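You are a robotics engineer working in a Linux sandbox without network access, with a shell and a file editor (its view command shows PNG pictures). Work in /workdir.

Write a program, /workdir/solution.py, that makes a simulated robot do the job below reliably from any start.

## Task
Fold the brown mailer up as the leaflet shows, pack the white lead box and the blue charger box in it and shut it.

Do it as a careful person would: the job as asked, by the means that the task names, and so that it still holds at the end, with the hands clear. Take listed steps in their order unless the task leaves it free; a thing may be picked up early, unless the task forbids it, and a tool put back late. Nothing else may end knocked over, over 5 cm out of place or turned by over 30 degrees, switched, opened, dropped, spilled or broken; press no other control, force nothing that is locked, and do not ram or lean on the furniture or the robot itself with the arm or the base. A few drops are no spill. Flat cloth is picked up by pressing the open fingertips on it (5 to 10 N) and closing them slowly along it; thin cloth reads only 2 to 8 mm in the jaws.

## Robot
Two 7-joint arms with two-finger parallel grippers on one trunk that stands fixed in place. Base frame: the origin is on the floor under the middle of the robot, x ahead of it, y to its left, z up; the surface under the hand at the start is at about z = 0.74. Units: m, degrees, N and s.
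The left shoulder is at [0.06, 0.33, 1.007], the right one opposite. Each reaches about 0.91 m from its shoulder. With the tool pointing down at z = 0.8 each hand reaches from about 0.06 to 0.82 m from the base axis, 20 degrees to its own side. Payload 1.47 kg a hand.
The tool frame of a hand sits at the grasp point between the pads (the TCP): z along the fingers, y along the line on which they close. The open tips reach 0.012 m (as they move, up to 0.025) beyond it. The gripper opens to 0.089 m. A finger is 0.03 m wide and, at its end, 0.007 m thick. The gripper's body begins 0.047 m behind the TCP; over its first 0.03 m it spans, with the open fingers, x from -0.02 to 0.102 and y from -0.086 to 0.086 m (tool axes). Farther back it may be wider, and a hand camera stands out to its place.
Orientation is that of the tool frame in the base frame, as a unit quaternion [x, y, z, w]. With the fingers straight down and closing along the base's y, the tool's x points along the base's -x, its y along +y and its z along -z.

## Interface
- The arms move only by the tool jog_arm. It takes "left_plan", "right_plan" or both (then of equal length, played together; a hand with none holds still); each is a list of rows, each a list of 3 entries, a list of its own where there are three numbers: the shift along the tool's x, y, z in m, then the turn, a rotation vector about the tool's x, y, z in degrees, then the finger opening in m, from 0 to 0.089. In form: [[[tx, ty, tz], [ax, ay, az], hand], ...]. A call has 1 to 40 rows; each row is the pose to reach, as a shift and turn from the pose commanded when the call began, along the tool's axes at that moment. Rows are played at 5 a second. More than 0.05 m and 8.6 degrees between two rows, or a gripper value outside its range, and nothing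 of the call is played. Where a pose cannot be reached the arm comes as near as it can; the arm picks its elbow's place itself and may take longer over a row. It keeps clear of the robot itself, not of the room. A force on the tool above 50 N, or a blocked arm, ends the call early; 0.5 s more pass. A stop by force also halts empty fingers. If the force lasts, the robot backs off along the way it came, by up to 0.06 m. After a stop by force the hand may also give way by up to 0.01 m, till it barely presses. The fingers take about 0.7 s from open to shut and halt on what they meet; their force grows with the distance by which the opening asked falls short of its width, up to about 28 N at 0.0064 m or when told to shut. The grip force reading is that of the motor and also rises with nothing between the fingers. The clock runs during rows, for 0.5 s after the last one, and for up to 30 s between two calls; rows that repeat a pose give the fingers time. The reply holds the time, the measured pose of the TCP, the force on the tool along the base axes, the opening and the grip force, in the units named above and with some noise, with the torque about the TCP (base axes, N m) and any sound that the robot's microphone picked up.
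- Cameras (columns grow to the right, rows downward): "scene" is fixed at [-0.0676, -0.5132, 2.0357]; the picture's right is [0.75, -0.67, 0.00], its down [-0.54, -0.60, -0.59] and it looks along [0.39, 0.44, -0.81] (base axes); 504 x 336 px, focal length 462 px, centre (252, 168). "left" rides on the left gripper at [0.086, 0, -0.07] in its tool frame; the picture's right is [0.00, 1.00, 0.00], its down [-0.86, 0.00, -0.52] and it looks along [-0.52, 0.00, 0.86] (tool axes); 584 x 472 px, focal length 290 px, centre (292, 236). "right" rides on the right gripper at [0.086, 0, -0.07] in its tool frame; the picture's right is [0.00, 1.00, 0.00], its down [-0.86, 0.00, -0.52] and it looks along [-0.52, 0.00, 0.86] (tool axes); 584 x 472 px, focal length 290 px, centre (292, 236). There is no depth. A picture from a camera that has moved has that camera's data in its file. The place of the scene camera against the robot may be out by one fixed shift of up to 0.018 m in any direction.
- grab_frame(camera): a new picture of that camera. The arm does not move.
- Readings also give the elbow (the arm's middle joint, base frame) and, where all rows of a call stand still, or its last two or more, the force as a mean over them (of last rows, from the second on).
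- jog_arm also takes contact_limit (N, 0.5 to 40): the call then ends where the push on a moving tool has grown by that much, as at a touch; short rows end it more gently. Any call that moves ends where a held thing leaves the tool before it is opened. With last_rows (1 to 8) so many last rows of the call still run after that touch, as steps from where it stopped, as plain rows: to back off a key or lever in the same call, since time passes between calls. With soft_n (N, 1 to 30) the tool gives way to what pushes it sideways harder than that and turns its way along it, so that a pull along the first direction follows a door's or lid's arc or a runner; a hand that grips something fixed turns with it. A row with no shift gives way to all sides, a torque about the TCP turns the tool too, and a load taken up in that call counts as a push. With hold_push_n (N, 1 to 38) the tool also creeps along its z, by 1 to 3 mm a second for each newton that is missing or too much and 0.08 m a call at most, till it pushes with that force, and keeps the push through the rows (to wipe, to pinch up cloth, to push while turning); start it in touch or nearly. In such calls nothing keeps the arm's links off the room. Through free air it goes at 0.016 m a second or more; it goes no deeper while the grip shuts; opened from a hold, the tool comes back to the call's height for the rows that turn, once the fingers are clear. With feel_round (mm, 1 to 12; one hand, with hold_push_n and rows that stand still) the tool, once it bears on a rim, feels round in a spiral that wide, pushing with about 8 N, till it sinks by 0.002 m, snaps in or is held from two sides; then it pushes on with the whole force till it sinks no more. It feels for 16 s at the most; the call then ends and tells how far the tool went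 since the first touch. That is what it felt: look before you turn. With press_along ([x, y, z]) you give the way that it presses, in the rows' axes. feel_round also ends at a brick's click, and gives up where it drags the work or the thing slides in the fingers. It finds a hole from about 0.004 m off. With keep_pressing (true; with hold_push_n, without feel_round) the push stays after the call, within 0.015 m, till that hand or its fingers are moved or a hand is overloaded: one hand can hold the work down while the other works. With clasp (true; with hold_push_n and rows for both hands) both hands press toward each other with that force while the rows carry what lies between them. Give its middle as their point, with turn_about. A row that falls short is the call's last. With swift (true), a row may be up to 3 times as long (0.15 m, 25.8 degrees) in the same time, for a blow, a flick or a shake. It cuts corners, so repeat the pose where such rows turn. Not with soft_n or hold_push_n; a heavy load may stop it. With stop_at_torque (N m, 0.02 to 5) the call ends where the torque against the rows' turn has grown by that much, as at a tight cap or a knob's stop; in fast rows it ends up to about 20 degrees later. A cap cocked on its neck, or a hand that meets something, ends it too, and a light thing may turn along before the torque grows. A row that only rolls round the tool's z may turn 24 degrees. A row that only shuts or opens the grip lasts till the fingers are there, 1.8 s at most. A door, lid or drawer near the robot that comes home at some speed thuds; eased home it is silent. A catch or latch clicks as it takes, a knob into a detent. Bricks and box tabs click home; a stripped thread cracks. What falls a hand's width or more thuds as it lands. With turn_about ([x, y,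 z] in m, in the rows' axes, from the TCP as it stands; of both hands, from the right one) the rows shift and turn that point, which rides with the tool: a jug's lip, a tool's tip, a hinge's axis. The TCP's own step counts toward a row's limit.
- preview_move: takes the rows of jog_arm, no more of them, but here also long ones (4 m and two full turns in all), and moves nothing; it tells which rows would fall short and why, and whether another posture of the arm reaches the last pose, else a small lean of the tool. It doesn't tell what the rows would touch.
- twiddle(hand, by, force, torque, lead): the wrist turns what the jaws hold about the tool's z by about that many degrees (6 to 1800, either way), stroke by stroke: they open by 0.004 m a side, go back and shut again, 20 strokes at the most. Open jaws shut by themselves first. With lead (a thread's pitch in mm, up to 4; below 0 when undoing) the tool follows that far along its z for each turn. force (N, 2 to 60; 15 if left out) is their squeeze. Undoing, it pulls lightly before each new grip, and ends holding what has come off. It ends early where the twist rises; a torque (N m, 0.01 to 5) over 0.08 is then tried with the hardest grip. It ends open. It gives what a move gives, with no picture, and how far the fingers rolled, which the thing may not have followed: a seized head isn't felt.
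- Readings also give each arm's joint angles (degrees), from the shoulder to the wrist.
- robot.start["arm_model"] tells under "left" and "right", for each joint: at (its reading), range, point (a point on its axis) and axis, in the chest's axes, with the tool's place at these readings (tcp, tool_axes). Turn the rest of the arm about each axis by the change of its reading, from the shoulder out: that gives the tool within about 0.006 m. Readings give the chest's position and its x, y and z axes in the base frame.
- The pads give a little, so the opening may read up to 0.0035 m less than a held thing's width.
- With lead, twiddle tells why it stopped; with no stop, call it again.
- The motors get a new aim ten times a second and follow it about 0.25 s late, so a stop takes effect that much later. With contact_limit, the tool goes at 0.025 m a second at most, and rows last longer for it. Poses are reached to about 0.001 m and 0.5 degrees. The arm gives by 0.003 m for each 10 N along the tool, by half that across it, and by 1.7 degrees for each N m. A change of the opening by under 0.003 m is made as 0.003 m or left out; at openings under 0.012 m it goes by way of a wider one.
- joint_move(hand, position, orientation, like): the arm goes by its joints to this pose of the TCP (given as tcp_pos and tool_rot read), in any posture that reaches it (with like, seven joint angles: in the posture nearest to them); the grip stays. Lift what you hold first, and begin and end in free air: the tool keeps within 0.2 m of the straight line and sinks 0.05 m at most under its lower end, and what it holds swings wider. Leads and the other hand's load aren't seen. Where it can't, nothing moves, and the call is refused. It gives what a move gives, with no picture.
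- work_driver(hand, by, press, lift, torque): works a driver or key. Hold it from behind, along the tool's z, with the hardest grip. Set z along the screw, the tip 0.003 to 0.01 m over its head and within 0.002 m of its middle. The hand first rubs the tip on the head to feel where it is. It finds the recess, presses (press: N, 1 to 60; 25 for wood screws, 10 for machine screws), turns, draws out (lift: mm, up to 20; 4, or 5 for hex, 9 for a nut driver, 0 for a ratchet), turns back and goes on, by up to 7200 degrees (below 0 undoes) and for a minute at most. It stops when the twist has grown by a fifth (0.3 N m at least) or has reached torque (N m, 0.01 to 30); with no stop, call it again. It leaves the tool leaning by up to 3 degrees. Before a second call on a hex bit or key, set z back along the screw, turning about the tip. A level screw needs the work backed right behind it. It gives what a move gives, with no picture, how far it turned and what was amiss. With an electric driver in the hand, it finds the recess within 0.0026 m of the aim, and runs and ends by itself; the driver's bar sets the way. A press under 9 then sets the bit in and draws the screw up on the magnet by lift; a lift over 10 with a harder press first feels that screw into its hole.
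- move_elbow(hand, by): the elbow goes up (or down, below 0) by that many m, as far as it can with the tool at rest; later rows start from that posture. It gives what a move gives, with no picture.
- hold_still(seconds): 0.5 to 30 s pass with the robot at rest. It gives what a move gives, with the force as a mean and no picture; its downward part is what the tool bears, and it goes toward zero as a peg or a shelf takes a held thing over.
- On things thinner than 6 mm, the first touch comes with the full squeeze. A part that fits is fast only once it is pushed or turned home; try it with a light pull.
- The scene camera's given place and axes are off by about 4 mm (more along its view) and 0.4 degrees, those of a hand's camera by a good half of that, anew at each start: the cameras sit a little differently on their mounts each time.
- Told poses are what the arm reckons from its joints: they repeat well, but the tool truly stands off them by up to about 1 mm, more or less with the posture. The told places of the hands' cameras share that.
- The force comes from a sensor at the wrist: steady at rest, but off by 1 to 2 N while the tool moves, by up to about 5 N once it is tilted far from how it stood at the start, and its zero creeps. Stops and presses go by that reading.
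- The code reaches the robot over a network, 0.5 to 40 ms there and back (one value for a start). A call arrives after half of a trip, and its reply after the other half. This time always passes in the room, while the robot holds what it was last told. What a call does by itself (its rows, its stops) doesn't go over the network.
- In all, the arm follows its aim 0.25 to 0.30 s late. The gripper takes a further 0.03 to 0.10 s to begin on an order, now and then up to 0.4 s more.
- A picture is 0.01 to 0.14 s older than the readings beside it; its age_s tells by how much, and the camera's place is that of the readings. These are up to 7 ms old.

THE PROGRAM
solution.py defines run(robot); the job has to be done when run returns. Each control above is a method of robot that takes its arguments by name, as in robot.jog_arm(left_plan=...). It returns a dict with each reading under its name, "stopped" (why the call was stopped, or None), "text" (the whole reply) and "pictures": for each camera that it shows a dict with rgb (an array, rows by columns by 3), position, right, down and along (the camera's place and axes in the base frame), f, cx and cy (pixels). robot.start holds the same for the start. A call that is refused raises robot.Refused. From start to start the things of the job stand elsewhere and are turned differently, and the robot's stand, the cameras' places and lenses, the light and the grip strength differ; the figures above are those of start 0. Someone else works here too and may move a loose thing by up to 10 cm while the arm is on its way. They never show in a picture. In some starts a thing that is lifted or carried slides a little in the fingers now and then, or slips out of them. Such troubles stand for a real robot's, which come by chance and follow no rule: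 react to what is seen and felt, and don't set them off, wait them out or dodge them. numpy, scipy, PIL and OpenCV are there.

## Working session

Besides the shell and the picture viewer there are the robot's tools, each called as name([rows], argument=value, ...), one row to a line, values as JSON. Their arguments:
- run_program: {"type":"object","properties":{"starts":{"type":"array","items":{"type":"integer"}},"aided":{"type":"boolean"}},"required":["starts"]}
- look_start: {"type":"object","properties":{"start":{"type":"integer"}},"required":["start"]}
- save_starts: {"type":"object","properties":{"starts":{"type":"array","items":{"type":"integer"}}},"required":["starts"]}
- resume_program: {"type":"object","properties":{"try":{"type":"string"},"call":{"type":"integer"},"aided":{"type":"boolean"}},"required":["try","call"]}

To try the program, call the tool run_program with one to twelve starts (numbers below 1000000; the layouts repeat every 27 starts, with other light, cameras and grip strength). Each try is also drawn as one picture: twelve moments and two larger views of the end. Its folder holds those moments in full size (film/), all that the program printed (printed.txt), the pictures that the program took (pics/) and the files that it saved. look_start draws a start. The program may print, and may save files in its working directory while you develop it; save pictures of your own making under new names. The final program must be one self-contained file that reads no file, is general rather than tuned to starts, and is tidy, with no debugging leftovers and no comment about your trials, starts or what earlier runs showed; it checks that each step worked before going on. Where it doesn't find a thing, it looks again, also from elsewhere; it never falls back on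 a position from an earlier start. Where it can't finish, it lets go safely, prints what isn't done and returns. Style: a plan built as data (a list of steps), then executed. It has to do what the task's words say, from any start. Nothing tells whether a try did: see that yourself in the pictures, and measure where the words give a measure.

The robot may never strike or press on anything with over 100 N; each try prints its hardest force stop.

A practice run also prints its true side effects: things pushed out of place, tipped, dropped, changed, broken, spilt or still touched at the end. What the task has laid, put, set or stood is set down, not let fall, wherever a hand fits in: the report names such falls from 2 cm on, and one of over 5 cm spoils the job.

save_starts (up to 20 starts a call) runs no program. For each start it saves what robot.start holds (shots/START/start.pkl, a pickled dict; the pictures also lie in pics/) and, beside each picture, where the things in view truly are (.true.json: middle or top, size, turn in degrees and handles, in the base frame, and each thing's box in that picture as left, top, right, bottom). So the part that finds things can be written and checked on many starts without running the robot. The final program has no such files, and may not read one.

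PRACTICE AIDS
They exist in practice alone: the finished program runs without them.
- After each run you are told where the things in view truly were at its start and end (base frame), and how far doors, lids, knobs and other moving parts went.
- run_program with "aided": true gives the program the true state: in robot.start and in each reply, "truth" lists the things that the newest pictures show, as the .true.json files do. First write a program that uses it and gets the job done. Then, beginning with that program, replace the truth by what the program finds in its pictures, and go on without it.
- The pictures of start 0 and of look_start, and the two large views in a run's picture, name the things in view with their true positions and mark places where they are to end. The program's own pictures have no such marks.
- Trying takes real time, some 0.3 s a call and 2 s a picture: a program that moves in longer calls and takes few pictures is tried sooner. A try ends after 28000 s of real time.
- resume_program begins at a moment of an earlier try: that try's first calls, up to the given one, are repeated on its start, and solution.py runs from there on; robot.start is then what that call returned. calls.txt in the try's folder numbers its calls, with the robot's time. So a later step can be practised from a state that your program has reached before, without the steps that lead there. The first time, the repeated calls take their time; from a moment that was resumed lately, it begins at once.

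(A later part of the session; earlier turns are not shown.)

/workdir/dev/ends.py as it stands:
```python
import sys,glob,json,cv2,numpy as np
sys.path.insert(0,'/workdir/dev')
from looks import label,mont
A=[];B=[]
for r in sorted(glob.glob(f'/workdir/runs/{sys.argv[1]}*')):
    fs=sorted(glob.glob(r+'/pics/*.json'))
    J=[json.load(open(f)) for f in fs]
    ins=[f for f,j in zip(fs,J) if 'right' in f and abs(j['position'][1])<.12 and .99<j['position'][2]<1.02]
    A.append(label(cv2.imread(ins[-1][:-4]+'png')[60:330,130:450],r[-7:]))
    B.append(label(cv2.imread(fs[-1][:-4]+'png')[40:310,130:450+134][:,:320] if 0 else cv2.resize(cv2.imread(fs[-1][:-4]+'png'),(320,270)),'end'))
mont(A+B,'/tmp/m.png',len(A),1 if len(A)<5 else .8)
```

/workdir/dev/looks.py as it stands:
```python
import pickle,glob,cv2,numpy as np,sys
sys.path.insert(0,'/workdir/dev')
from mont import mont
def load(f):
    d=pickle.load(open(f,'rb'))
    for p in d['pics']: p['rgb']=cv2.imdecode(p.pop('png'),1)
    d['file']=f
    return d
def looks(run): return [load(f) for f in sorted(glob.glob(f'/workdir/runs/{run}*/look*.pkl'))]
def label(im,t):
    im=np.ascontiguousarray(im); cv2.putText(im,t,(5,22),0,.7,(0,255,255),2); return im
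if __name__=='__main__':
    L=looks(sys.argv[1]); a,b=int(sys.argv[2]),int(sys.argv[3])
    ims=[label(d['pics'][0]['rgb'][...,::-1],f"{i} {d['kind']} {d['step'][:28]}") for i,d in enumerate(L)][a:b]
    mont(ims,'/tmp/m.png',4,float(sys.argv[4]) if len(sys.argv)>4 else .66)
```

View /tmp/m.png

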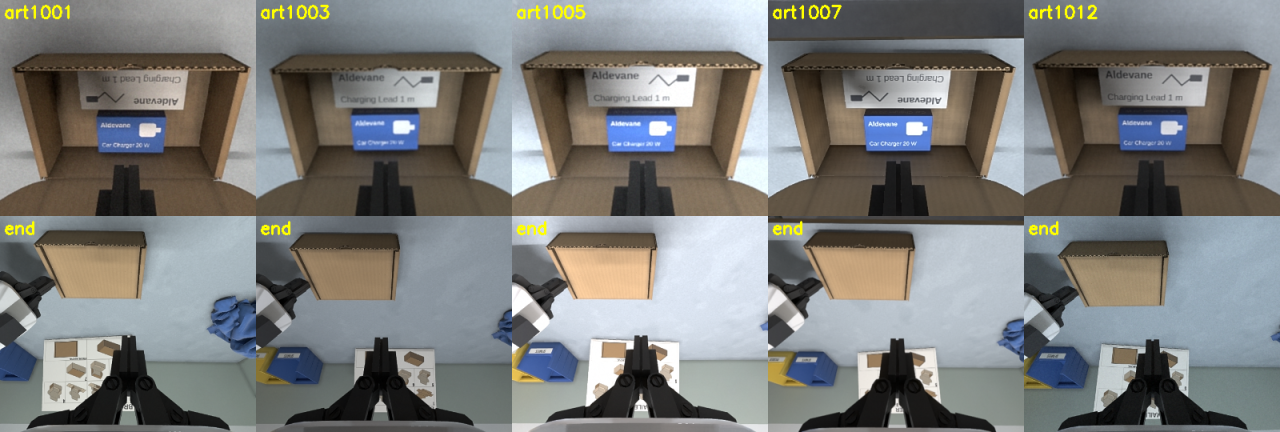

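run_program(starts=[2001,2005,2007,2009,2024])

```text
start 2001: the program ran to its end; ended at 1233 s after 535 calls; force stops 0; side effects: none; picture: runs/102_start2001/film.png
truly, at the start (base frame, m): brown mailer middle [0.512, 0.141, 0.741], turned -94.0 degrees; white lead box middle [0.621, 0.362, 0.749], turned -108.0 degrees; brown mailer inside top [0.516, 0.14, 0.743], turned -94.0 degrees; blue charger box middle [0.564, -0.291, 0.751], turned 115.0 degrees; brown mailer left outer wall middle [0.521, 0.271, 0.741], turned to -0.0 degrees (shut 90.0, open 0.0); brown mailer left wall top middle [0.523, 0.307, 0.741], turned to 0.0 degrees (shut 90.0, open 0.0); brown mailer left inner wall middle [0.525, 0.342, 0.741], turned to 0.0 degrees (shut 90.0, open 0.0); brown mailer left front ear middle [0.43, 0.268, 0.741], turned to -0.0 degrees (shut 90.0, open 0.0); brown mailer left back ear middle [0.61, 0.256, 0.741], turned to 0.0 degrees (shut 90.0, open 0.0); brown mailer front wall middle [0.421, 0.147, 0.741], turned to 0.0 degrees (shut 90.0, open 0.0); brown mailer back wall middle [0.603, 0.135, 0.741], turned to -0.0 degrees (shut 90.0, open 0.0); brown mailer left lid wing middle [0.701, 0.239, 0.741], turned to 0.0 degrees (shut 90.0, open 0.0); brown mailer right front ear middle [0.414, 0.026, 0.741], turned to -0.0 degrees (shut 90.0, open 0.0); brown mailer lid middle [0.693, 0.129, 0.741], turned to -0.0 degrees (shut 90.0, open 0.0); brown mailer right inner wall middle [0.499, -0.061, 0.741], turned to 0.0 degrees (shut 90.0, open 0.0); brown mailer right wall top middle [0.501, -0.026, 0.741], turned to 0.0 degrees (shut 90.0, open 0.0)
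truly, at the end (base frame, m): brown mailer right wall top middle [0.428, -0.091, 0.807], turned to 87.1 degrees (shut 90.0, open 0.0); brown mailer left wall top middle [0.429, 0.1, 0.807], turned to 85.5 degrees (shut 90.0, open 0.0); brown mailer right outer wall middle [0.428, -0.094, 0.774], turned to 89.6 degrees (shut 90.0, open 0.0); brown mailer left outer wall middle [0.429, 0.103, 0.774], turned to 89.6 degrees (shut 90.0, open 0.0); brown mailer right lid wing middle [0.429, -0.083, 0.78], turned to 89.1 degrees (shut 90.0, open 0.0); brown mailer right inner wall middle [0.428, -0.087, 0.775], turned to 92.3 degrees (shut 90.0, open 0.0); brown mailer left inner wall middle [0.429, 0.096, 0.775], turned to 93.8 degrees (shut 90.0, open 0.0); brown mailer left lid wing middle [0.429, 0.092, 0.78], turned to 89.1 degrees (shut 90.0, open 0.0); brown mailer lid middle [0.429, 0.004, 0.804], turned to 91.1 degrees (shut 90.0, open 0.0); brown mailer back wall middle [0.487, 0.004, 0.774], turned to 91.1 degrees (shut 90.0, open 0.0); brown mailer tuck flap middle [0.372, 0.005, 0.773], turned to 88.5 degrees (shut 90.0, open 0.0); brown mailer front wall middle [0.369, 0.005, 0.774], turned to 89.3 degrees (shut 90.0, open 0.0)
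truly, parts that move: brown mailer left outer wall turns from 90 (shut) to 0 (open) degrees: -0 at the start, -2.1 to 97.9 on the way, 89.6 at the end; brown mailer left wall top turns from 90 (shut) to 0 (open) degrees: 0 at the start, -0.1 to 88.9 on the way, 85.5 at the end; brown mailer left inner wall turns from 90 (shut) to 0 (open) degrees: 0 at the start, 0 to 131.8 on the way, 93.8 at the end; brown mailer left front ear turns from 90 (shut) to 0 (open) degrees: -0 at the start, -1.5 to 149.6 on the way, 89.5 at the end; brown mailer left back ear turns from 90 (shut) to 0 (open) degrees: 0 at the start, -2.3 to 147.4 on the way, 89.5 at the end; brown mailer front wall turns from 90 (shut) to 0 (open) degrees: 0 at the start, 0 to 135 on the way, 89.3 at the end; brown mailer back wall turns from 90 (shut) to 0 (open) degrees: -0 at the start, -0 to 91.1 on the way, 91.1 at the end; brown mailer left lid wing turns from 90 (shut) to 0 (open) degrees: 0 at the start, 0 to 152.8 on the way, 89.1 at the end
The mailer is packed and shut.

start 2005: the program ran to its end; ended at 1205 s after 525 calls; force stops 0; side effects: none; picture: runs/102_start2005/film.png
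truly, at the start (base frame, m): brown mailer middle [0.422, -0.045, 0.741], turned -159.0 degrees; white lead box middle [0.507, 0.277, 0.749], turned -49.0 degrees; brown mailer inside top [0.424, -0.048, 0.743], turned -159.0 degrees; blue charger box middle [0.501, -0.43, 0.751], turned -142.0 degrees; brown mailer front wall middle [0.39, 0.041, 0.741], turned to 0.0 degrees (shut 90.0, open 0.0); brown mailer right lid wing middle [0.383, -0.254, 0.741], turned to 0.0 degrees (shut 90.0, open 0.0); brown mailer right back ear middle [0.341, -0.172, 0.741], turned to 0.0 degrees (shut 90.0, open 0.0); brown mailer lid middle [0.486, -0.214, 0.741], turned to -0.0 degrees (shut 90.0, open 0.0); brown mailer left front ear middle [0.504, 0.083, 0.741], turned to -0.0 degrees (shut 90.0, open 0.0); brown mailer back wall middle [0.455, -0.13, 0.741], turned to -0.0 degrees (shut 90.0, open 0.0); brown mailer tuck flap middle [0.517, -0.295, 0.741], turned to -0.0 degrees (shut 90.0, open 0.0); brown mailer right front ear middle [0.277, -0.003, 0.741], turned to -0.0 degrees (shut 90.0, open 0.0); brown mailer right outer wall middle [0.3, -0.091, 0.741], turned to -0.0 degrees (shut 90.0, open 0.0); brown mailer right wall top middle [0.266, -0.104, 0.741], turned to -0.0 degrees (shut 90.0, open 0.0); brown mailer left outer wall middle [0.545, 0.002, 0.741], turned to -0.0 degrees (shut 90.0, open 0.0); brown mailer right inner wall middle [0.233, -0.116, 0.741], turned to -0.0 degrees (shut 90.0, open 0.0)
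truly, at the end (base frame, m): brown mailer left wall top middle [0.417, 0.098, 0.807], turned to 85.0 degrees (shut 90.0, open 0.0); brown mailer right wall top middle [0.408, -0.092, 0.807], turned to 85.8 degrees (shut 90.0, open 0.0); brown mailer left outer wall middle [0.417, 0.101, 0.774], turned to 89.6 degrees (shut 90.0, open 0.0); brown mailer right outer wall middle [0.408, -0.095, 0.774], turned to 89.6 degrees (shut 90.0, open 0.0); brown mailer left inner wall middle [0.417, 0.094, 0.775], turned to 94.3 degrees (shut 90.0, open 0.0); brown mailer left lid wing middle [0.417, 0.09, 0.78], turned to 89.9 degrees (shut 90.0, open 0.0); brown mailer right inner wall middle [0.409, -0.088, 0.775], turned to 93.5 degrees (shut 90.0, open 0.0); brown mailer right lid wing middle [0.409, -0.084, 0.78], turned to 90.6 degrees (shut 90.0, open 0.0); brown mailer lid middle [0.413, 0.003, 0.804], turned to 91.1 degrees (shut 90.0, open 0.0); brown mailer back wall middle [0.471, 0.0, 0.774], turned to 91.1 degrees (shut 90.0, open 0.0); brown mailer tuck flap middle [0.356, 0.005, 0.773], turned to 88.5 degrees (shut 90.0, open 0.0); brown mailer front wall middle [0.353, 0.006, 0.774], turned to 89.3 degrees (shut 90.0, open 0.0); blue t-shirt middle [0.606, 0.553, 0.784], its own corners (two of the hem, then the upper outer ends) [[0.513, 0.545, 0.743], [0.617, 0.571, 0.742], [0.526, 0.428, 0.752], [0.538, 0.612, 0.741]], the middle of its top edge [0.716, 0.522, 0.744], 12% lying open
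truly, parts that move: brown mailer front wall turns from 90 (shut) to 0 (open) degrees: 0 at the start, 0 to 135 on the way, 89.3 at the end; brown mailer right lid wing turns from 90 (shut) to 0 (open) degrees: 0 at the start, -0.2 to 155.3 on the way, 90.6 at the end; brown mailer right back ear turns from 90 (shut) to 0 (open) degrees: 0 at the start, -2.6 to 148.2 on the way, 89.5 at the end; brown mailer lid turns from 90 (shut) to 0 (open) degrees: -0 at the start, -6.6 to 91.2 on the way, 91.1 at the end; brown mailer left front ear turns from 90 (shut) to 0 (open) degrees: -0 at the start, -1.4 to 149.8 on the way, 89.5 at the end; brown mailer back wall turns from 90 (shut) to 0 (open) degrees: -0 at the start, -0 to 91.1 on the way, 91.1 at the end; brown mailer tuck flap turns from 90 (shut) to 0 (open) degrees: -0 at the start, -0.2 to 93.4 on the way, 88.5 at the end; brown mailer right front ear turns from 90 (shut) to 0 (open) degrees: -0 at the start, -1.4 to 150.9 on the way, 89.5 at the end
The mailer is packed and shut.

start 2007: the program ran to its end; ended at 1208 s after 522 calls; force stops 0; side effects: none; picture: runs/102_start2007/film.png
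truly, at the start (base frame, m): brown mailer middle [0.462, 0.18, 0.741], turned -65.0 degrees; white lead box middle [0.55, 0.449, 0.749], turned -109.0 degrees; brown mailer inside top [0.465, 0.181, 0.743], turned -65.0 degrees; blue charger box middle [0.555, -0.199, 0.751], turned -104.0 degrees; brown mailer left wall top middle [0.39, 0.33, 0.741], turned to 0.0 degrees (shut 90.0, open 0.0); brown mailer left outer wall middle [0.405, 0.298, 0.741], turned to -0.0 degrees (shut 90.0, open 0.0); brown mailer left inner wall middle [0.375, 0.362, 0.741], turned to 0.0 degrees (shut 90.0, open 0.0); brown mailer left back ear middle [0.491, 0.328, 0.741], turned to 0.0 degrees (shut 90.0, open 0.0); brown mailer left front ear middle [0.328, 0.251, 0.741], turned to -0.0 degrees (shut 90.0, open 0.0); brown mailer right front ear middle [0.432, 0.031, 0.741], turned to -0.0 degrees (shut 90.0, open 0.0); brown mailer right wall top middle [0.533, 0.029, 0.741], turned to 0.0 degrees (shut 90.0, open 0.0); brown mailer right outer wall middle [0.518, 0.061, 0.741], turned to -0.0 degrees (shut 90.0, open 0.0); brown mailer right inner wall middle [0.548, -0.003, 0.741], turned to 0.0 degrees (shut 90.0, open 0.0); brown mailer back wall middle [0.544, 0.219, 0.741], turned to -0.0 degrees (shut 90.0, open 0.0); brown mailer left lid wing middle [0.578, 0.358, 0.741], turned to 0.0 degrees (shut 90.0, open 0.0); brown mailer front wall middle [0.379, 0.141, 0.741], turned to 0.0 degrees (shut 90.0, open 0.0)
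truly, at the end (base frame, m): brown mailer right wall top middle [0.425, -0.092, 0.807], turned to 86.0 degrees (shut 90.0, open 0.0); brown mailer left wall top middle [0.422, 0.099, 0.807], turned to 84.5 degrees (shut 90.0, open 0.0); brown mailer right outer wall middle [0.425, -0.095, 0.774], turned to 89.6 degrees (shut 90.0, open 0.0); brown mailer left outer wall middle [0.422, 0.102, 0.774], turned to 89.6 degrees (shut 90.0, open 0.0); brown mailer right inner wall middle [0.425, -0.088, 0.775], turned to 93.3 degrees (shut 90.0, open 0.0); brown mailer right lid wing middle [0.426, -0.084, 0.78], turned to 89.1 degrees (shut 90.0, open 0.0); brown mailer left inner wall middle [0.422, 0.095, 0.775], turned to 94.8 degrees (shut 90.0, open 0.0); brown mailer left lid wing middle [0.423, 0.091, 0.78], turned to 89.1 degrees (shut 90.0, open 0.0); brown mailer lid middle [0.424, 0.004, 0.804], turned to 91.1 degrees (shut 90.0, open 0.0); brown mailer back wall middle [0.482, 0.005, 0.774], turned to 91.1 degrees (shut 90.0, open 0.0); brown mailer tuck flap middle [0.367, 0.003, 0.773], turned to 88.5 degrees (shut 90.0, open 0.0); brown mailer front wall middle [0.364, 0.003, 0.774], turned to 89.3 degrees (shut 90.0, open 0.0)
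truly, parts that move: brown mailer left wall top turns from 90 (shut) to 0 (open) degrees: 0 at the start, -0.1 to 89 on the way, 84.5 at the end; brown mailer left outer wall turns from 90 (shut) to 0 (open) degrees: -0 at the start, -3.3 to 98.7 on the way, 89.6 at the end; brown mailer left inner wall turns from 90 (shut) to 0 (open) degrees: 0 at the start, 0 to 134.7 on the way, 94.8 at the end; brown mailer left back ear turns from 90 (shut) to 0 (open) degrees: 0 at the start, -1.6 to 146.8 on the way, 89.5 at the end; brown mailer left front ear turns from 90 (shut) to 0 (open) degrees: -0 at the start, -0.5 to 149.4 on the way, 89.5 at the end; brown mailer right front ear turns from 90 (shut) to 0 (open) degrees: -0 at the start, -0.5 to 148.4 on the way, 89.5 at the end; brown mailer right wall top turns from 90 (shut) to 0 (open) degrees: 0 at the start, -0.2 to 88.8 on the way, 86 at the end; brown mailer right outer wall turns from 90 (shut) to 0 (open) degrees: -0 at the start, -0 to 90.4 on the way, 89.6 at the end
The mailer is packed and shut.

start 2009: the program ran to its end; ended at 1184 s after 507 calls; force stops 0; side effects: none; picture: runs/102_start2009/film.png
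truly, at the start (base frame, m): brown mailer middle [0.378, 0.137, 0.741], turned -78.0 degrees; white lead box middle [0.504, 0.448, 0.749], turned 14.0 degrees; brown mailer inside top [0.382, 0.138, 0.743], turned -78.0 degrees; blue charger box middle [0.496, -0.321, 0.751], turned 92.0 degrees; brown mailer right inner wall middle [0.418, -0.061, 0.741], turned to 0.0 degrees (shut 90.0, open 0.0); brown mailer right wall top middle [0.411, -0.026, 0.741], turned to 0.0 degrees (shut 90.0, open 0.0); brown mailer right outer wall middle [0.404, 0.009, 0.741], turned to -0.0 degrees (shut 90.0, open 0.0); brown mailer right back ear middle [0.49, 0.037, 0.741], turned to 0.0 degrees (shut 90.0, open 0.0); brown mailer right front ear middle [0.314, 0.0, 0.741], turned to -0.0 degrees (shut 90.0, open 0.0); brown mailer left back ear middle [0.442, 0.274, 0.741], turned to 0.0 degrees (shut 90.0, open 0.0); brown mailer left lid wing middle [0.534, 0.283, 0.741], turned to 0.0 degrees (shut 90.0, open 0.0); brown mailer left wall top middle [0.344, 0.301, 0.741], turned to 0.0 degrees (shut 90.0, open 0.0); brown mailer left outer wall middle [0.351, 0.266, 0.741], turned to -0.0 degrees (shut 90.0, open 0.0); brown mailer right lid wing middle [0.578, 0.065, 0.741], turned to 0.0 degrees (shut 90.0, open 0.0); brown mailer left inner wall middle [0.337, 0.335, 0.741], turned to 0.0 degrees (shut 90.0, open 0.0); brown mailer back wall middle [0.467, 0.156, 0.741], turned to -0.0 degrees (shut 90.0, open 0.0)
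truly, at the end (base frame, m): brown mailer right wall top middle [0.421, -0.093, 0.807], turned to 89.8 degrees (shut 90.0, open 0.0); brown mailer left wall top middle [0.414, 0.097, 0.807], turned to 83.5 degrees (shut 90.0, open 0.0); brown mailer right outer wall middle [0.421, -0.097, 0.774], turned to 89.6 degrees (shut 90.0, open 0.0); brown mailer right lid wing middle [0.422, -0.086, 0.78], turned to 89.1 degrees (shut 90.0, open 0.0); brown mailer right inner wall middle [0.421, -0.09, 0.775], turned to 89.6 degrees (shut 90.0, open 0.0); brown mailer left outer wall middle [0.414, 0.1, 0.774], turned to 89.6 degrees (shut 90.0, open 0.0); brown mailer left inner wall middle [0.414, 0.093, 0.775], turned to 95.8 degrees (shut 90.0, open 0.0); brown mailer left lid wing middle [0.415, 0.089, 0.78], turned to 89.7 degrees (shut 90.0, open 0.0); brown mailer lid middle [0.418, 0.002, 0.804], turned to 91.1 degrees (shut 90.0, open 0.0); brown mailer tuck flap middle [0.361, 0.0, 0.773], turned to 88.5 degrees (shut 90.0, open 0.0); brown mailer front wall middle [0.358, 0.0, 0.774], turned to 89.2 degrees (shut 90.0, open 0.0); brown mailer back wall middle [0.476, 0.004, 0.774], turned to 91.1 degrees (shut 90.0, open 0.0); blue t-shirt middle [0.606, 0.653, 0.784], its own corners (two of the hem, then the upper outer ends) [[0.513, 0.645, 0.743], [0.617, 0.671, 0.742], [0.526, 0.528, 0.752], [0.538, 0.712, 0.741]], the middle of its top edge [0.716, 0.622, 0.744], 12% lying open
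truly, parts that move: brown mailer right inner wall turns from 90 (shut) to 0 (open) degrees: 0 at the start, 0 to 127.3 on the way, 89.6 at the end; brown mailer right wall top turns from 90 (shut) to 0 (open) degrees: 0 at the start, -0.1 to 91.2 on the way, 89.8 at the end; brown mailer right outer wall turns from 90 (shut) to 0 (open) degrees: -0 at the start, -0 to 90.4 on the way, 89.6 at the end; brown mailer right back ear turns from 90 (shut) to 0 (open) degrees: 0 at the start, -1.5 to 146.1 on the way, 89.5 at the end; brown mailer right front ear turns from 90 (shut) to 0 (open) degrees: -0 at the start, -1 to 149.2 on the way, 89.5 at the end; brown mailer left back ear turns from 90 (shut) to 0 (open) degrees: 0 at the start, -1.3 to 148.6 on the way, 89.5 at the end; brown mailer left lid wing turns from 90 (shut) to 0 (open) degrees: 0 at the start, 0 to 153.6 on the way, 89.7 at the end; brown mailer left wall top turns from 90 (shut) to 0 (open) degrees: 0 at the start, -0.1 to 87.8 on the way, 83.5 at the end
The mailer is packed and shut.

start 2024: the program ran to its end; ended at 1203 s after 520 calls; force stops 0; side effects: none; picture: runs/102_start2024/film.png
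truly, at the start (base frame, m): brown mailer middle [0.46, 0.026, 0.741], turned -70.0 degrees; white lead box middle [0.501, 0.332, 0.749], turned 25.0 degrees; brown mailer inside top [0.464, 0.027, 0.743], turned -70.0 degrees; blue charger box middle [0.533, -0.283, 0.751], turned -165.0 degrees; brown mailer left back ear middle [0.502, 0.171, 0.741], turned to 0.0 degrees (shut 90.0, open 0.0); brown mailer left wall top middle [0.402, 0.182, 0.741], turned to 0.0 degrees (shut 90.0, open 0.0); brown mailer left outer wall middle [0.414, 0.149, 0.741], turned to -0.0 degrees (shut 90.0, open 0.0); brown mailer left inner wall middle [0.39, 0.215, 0.741], turned to 0.0 degrees (shut 90.0, open 0.0); brown mailer left lid wing middle [0.592, 0.194, 0.741], turned to 0.0 degrees (shut 90.0, open 0.0); brown mailer back wall middle [0.546, 0.058, 0.741], turned to -0.0 degrees (shut 90.0, open 0.0); brown mailer lid middle [0.63, 0.089, 0.741], turned to -0.0 degrees (shut 90.0, open 0.0); brown mailer left front ear middle [0.333, 0.108, 0.741], turned to -0.0 degrees (shut 90.0, open 0.0); brown mailer right front ear middle [0.418, -0.119, 0.741], turned to -0.0 degrees (shut 90.0, open 0.0); brown mailer tuck flap middle [0.711, 0.119, 0.741], turned to -0.0 degrees (shut 90.0, open 0.0); brown mailer front wall middle [0.375, -0.006, 0.741], turned to 0.0 degrees (shut 90.0, open 0.0); brown mailer right outer wall middle [0.506, -0.097, 0.741], turned to -0.0 degrees (shut 90.0, open 0.0)
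truly, at the end (base frame, m): brown mailer left wall top middle [0.42, 0.099, 0.807], turned to 83.2 degrees (shut 90.0, open 0.0); brown mailer right wall top middle [0.428, -0.092, 0.807], turned to 86.9 degrees (shut 90.0, open 0.0); brown mailer left outer wall middle [0.42, 0.102, 0.774], turned to 89.6 degrees (shut 90.0, open 0.0); brown mailer right outer wall middle [0.428, -0.095, 0.774], turned to 89.6 degrees (shut 90.0, open 0.0); brown mailer left inner wall middle [0.42, 0.095, 0.775], turned to 96.2 degrees (shut 90.0, open 0.0); brown mailer left lid wing middle [0.421, 0.091, 0.78], turned to 89.1 degrees (shut 90.0, open 0.0); brown mailer right inner wall middle [0.428, -0.088, 0.775], turned to 92.4 degrees (shut 90.0, open 0.0); brown mailer right lid wing middle [0.429, -0.083, 0.78], turned to 90.2 degrees (shut 90.0, open 0.0); brown mailer lid middle [0.424, 0.004, 0.804], turned to 91.1 degrees (shut 90.0, open 0.0); brown mailer back wall middle [0.482, 0.006, 0.774], turned to 91.1 degrees (shut 90.0, open 0.0); brown mailer tuck flap middle [0.368, 0.001, 0.773], turned to 88.5 degrees (shut 90.0, open 0.0); brown mailer front wall middle [0.365, 0.001, 0.774], turned to 89.3 degrees (shut 90.0, open 0.0); blue t-shirt middle [0.606, 0.653, 0.784], its own corners (two of the hem, then the upper outer ends) [[0.513, 0.645, 0.743], [0.617, 0.671, 0.742], [0.526, 0.528, 0.752], [0.538, 0.712, 0.741]], the middle of its top edge [0.716, 0.622, 0.744], 12% lying open
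truly, parts that move: brown mailer left back ear turns from 90 (shut) to 0 (open) degrees: 0 at the start, -2.3 to 146.6 on the way, 89.5 at the end; brown mailer left wall top turns from 90 (shut) to 0 (open) degrees: 0 at the start, -0.5 to 87.8 on the way, 83.2 at the end; brown mailer left outer wall turns from 90 (shut) to 0 (open) degrees: -0 at the start, -1.6 to 99.1 on the way, 89.6 at the end; brown mailer left inner wall turns from 90 (shut) to 0 (open) degrees: 0 at the start, 0 to 131.9 on the way, 96.2 at the end; brown mailer left lid wing turns from 90 (shut) to 0 (open) degrees: 0 at the start, 0 to 152.4 on the way, 89.1 at the end; brown mailer back wall turns from 90 (shut) to 0 (open) degrees: -0 at the start, -0 to 91.1 on the way, 91.1 at the end; brown mailer lid turns from 90 (shut) to 0 (open) degrees: -0 at the start, -8 to 91.2 on the way, 91.1 at the end; brown mailer left front ear turns from 90 (shut) to 0 (open) degrees: -0 at the start, -1.3 to 149.2 on the way, 89.5 at the end
The mailer is packed and shut.
```

```bash
cd /workdir && python3 dev/ends.py 102 && cmp solution.py runs/102_start2024/solution.py && cmp solution.py runs/101_start1001/solution.py && echo "solution.py is the tested file" && grep -nE "^(import|from) |print\(" solution.py && grep -nE "#|\"\"\"" solution.py | grep -iE "start [0-9]|trial|run [0-9]|earlier|debug|todo|tried"
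```

```text
solution.py is the tested file
13:import re
14:from collections import namedtuple
15:from functools import partial
17:import cv2
18:import numpy as np
19:from scipy.ndimage import map_coordinates
20:from scipy.spatial.transform import Rotation
1332:                    print(f'The {hand} hand is not free yet: {more}')
1415:                print(f'Could not {step.name}: {trouble}')
1418:            print('Not done:', '; '.join(left.name for left in plan[index:]))
1420:    print('The mailer is packed and shut.')
```

View /tmp/m.png

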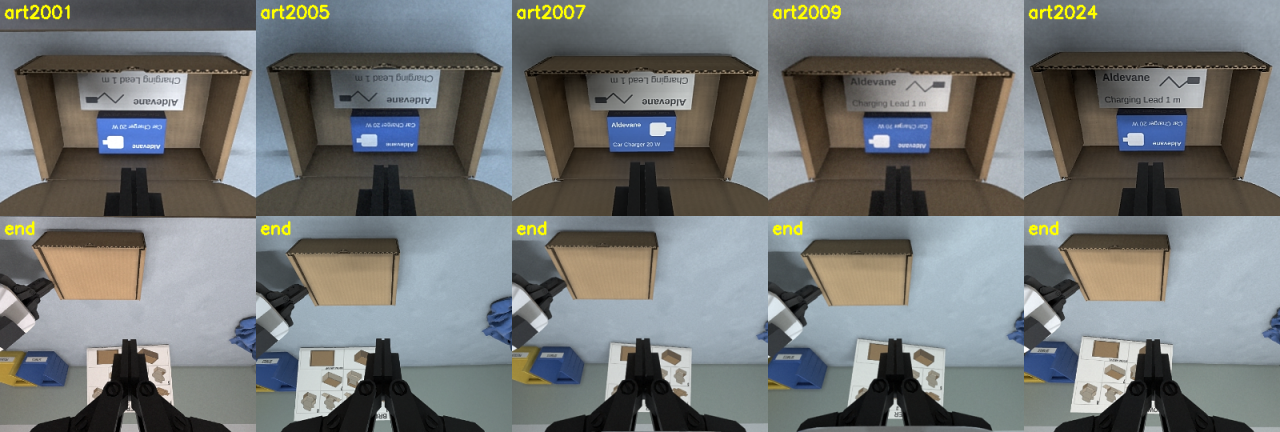

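View /workdir/runs/102_start2024/film.png

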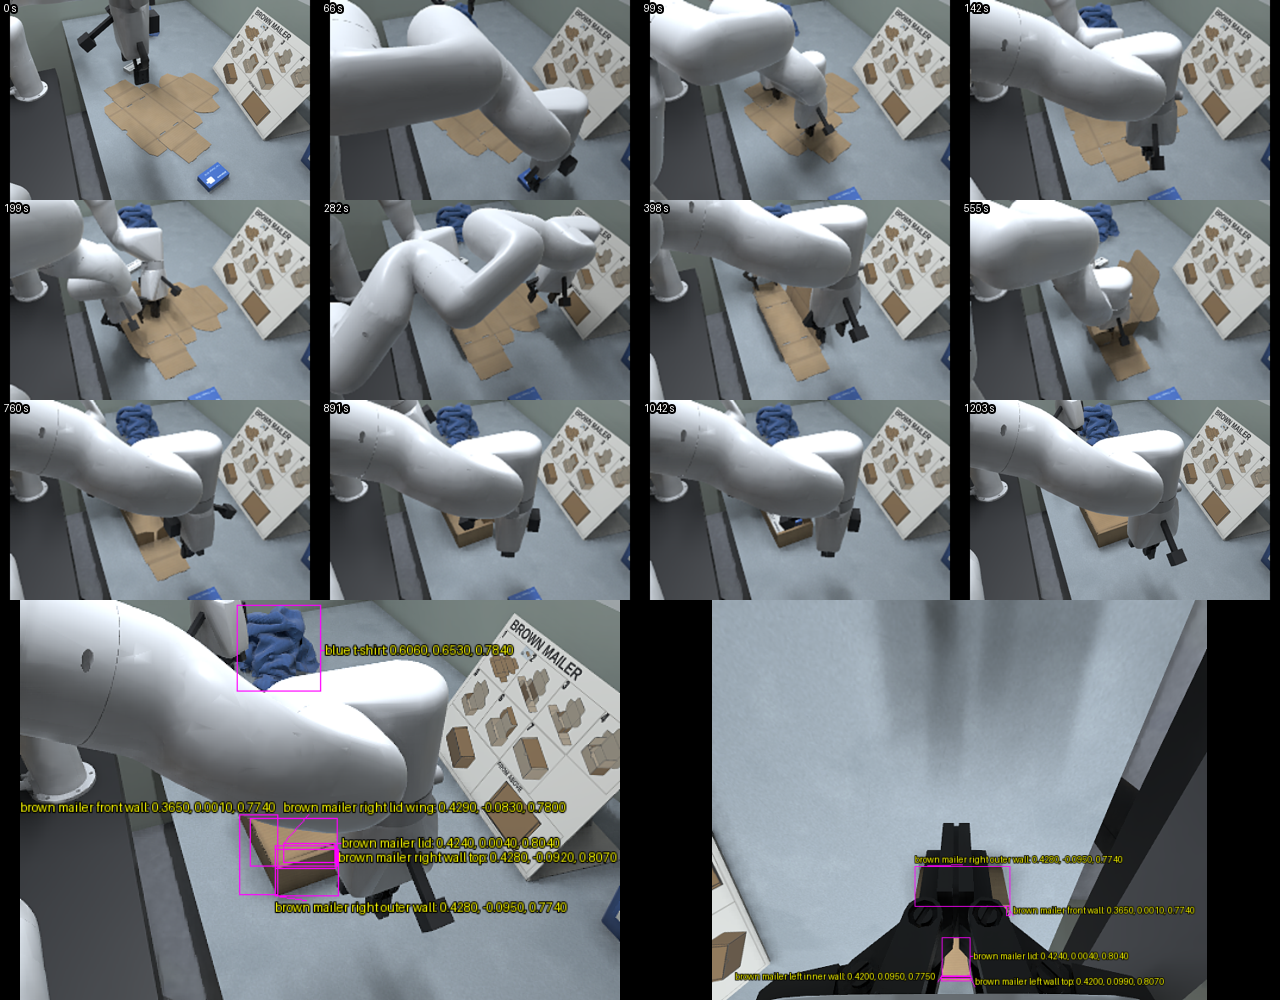

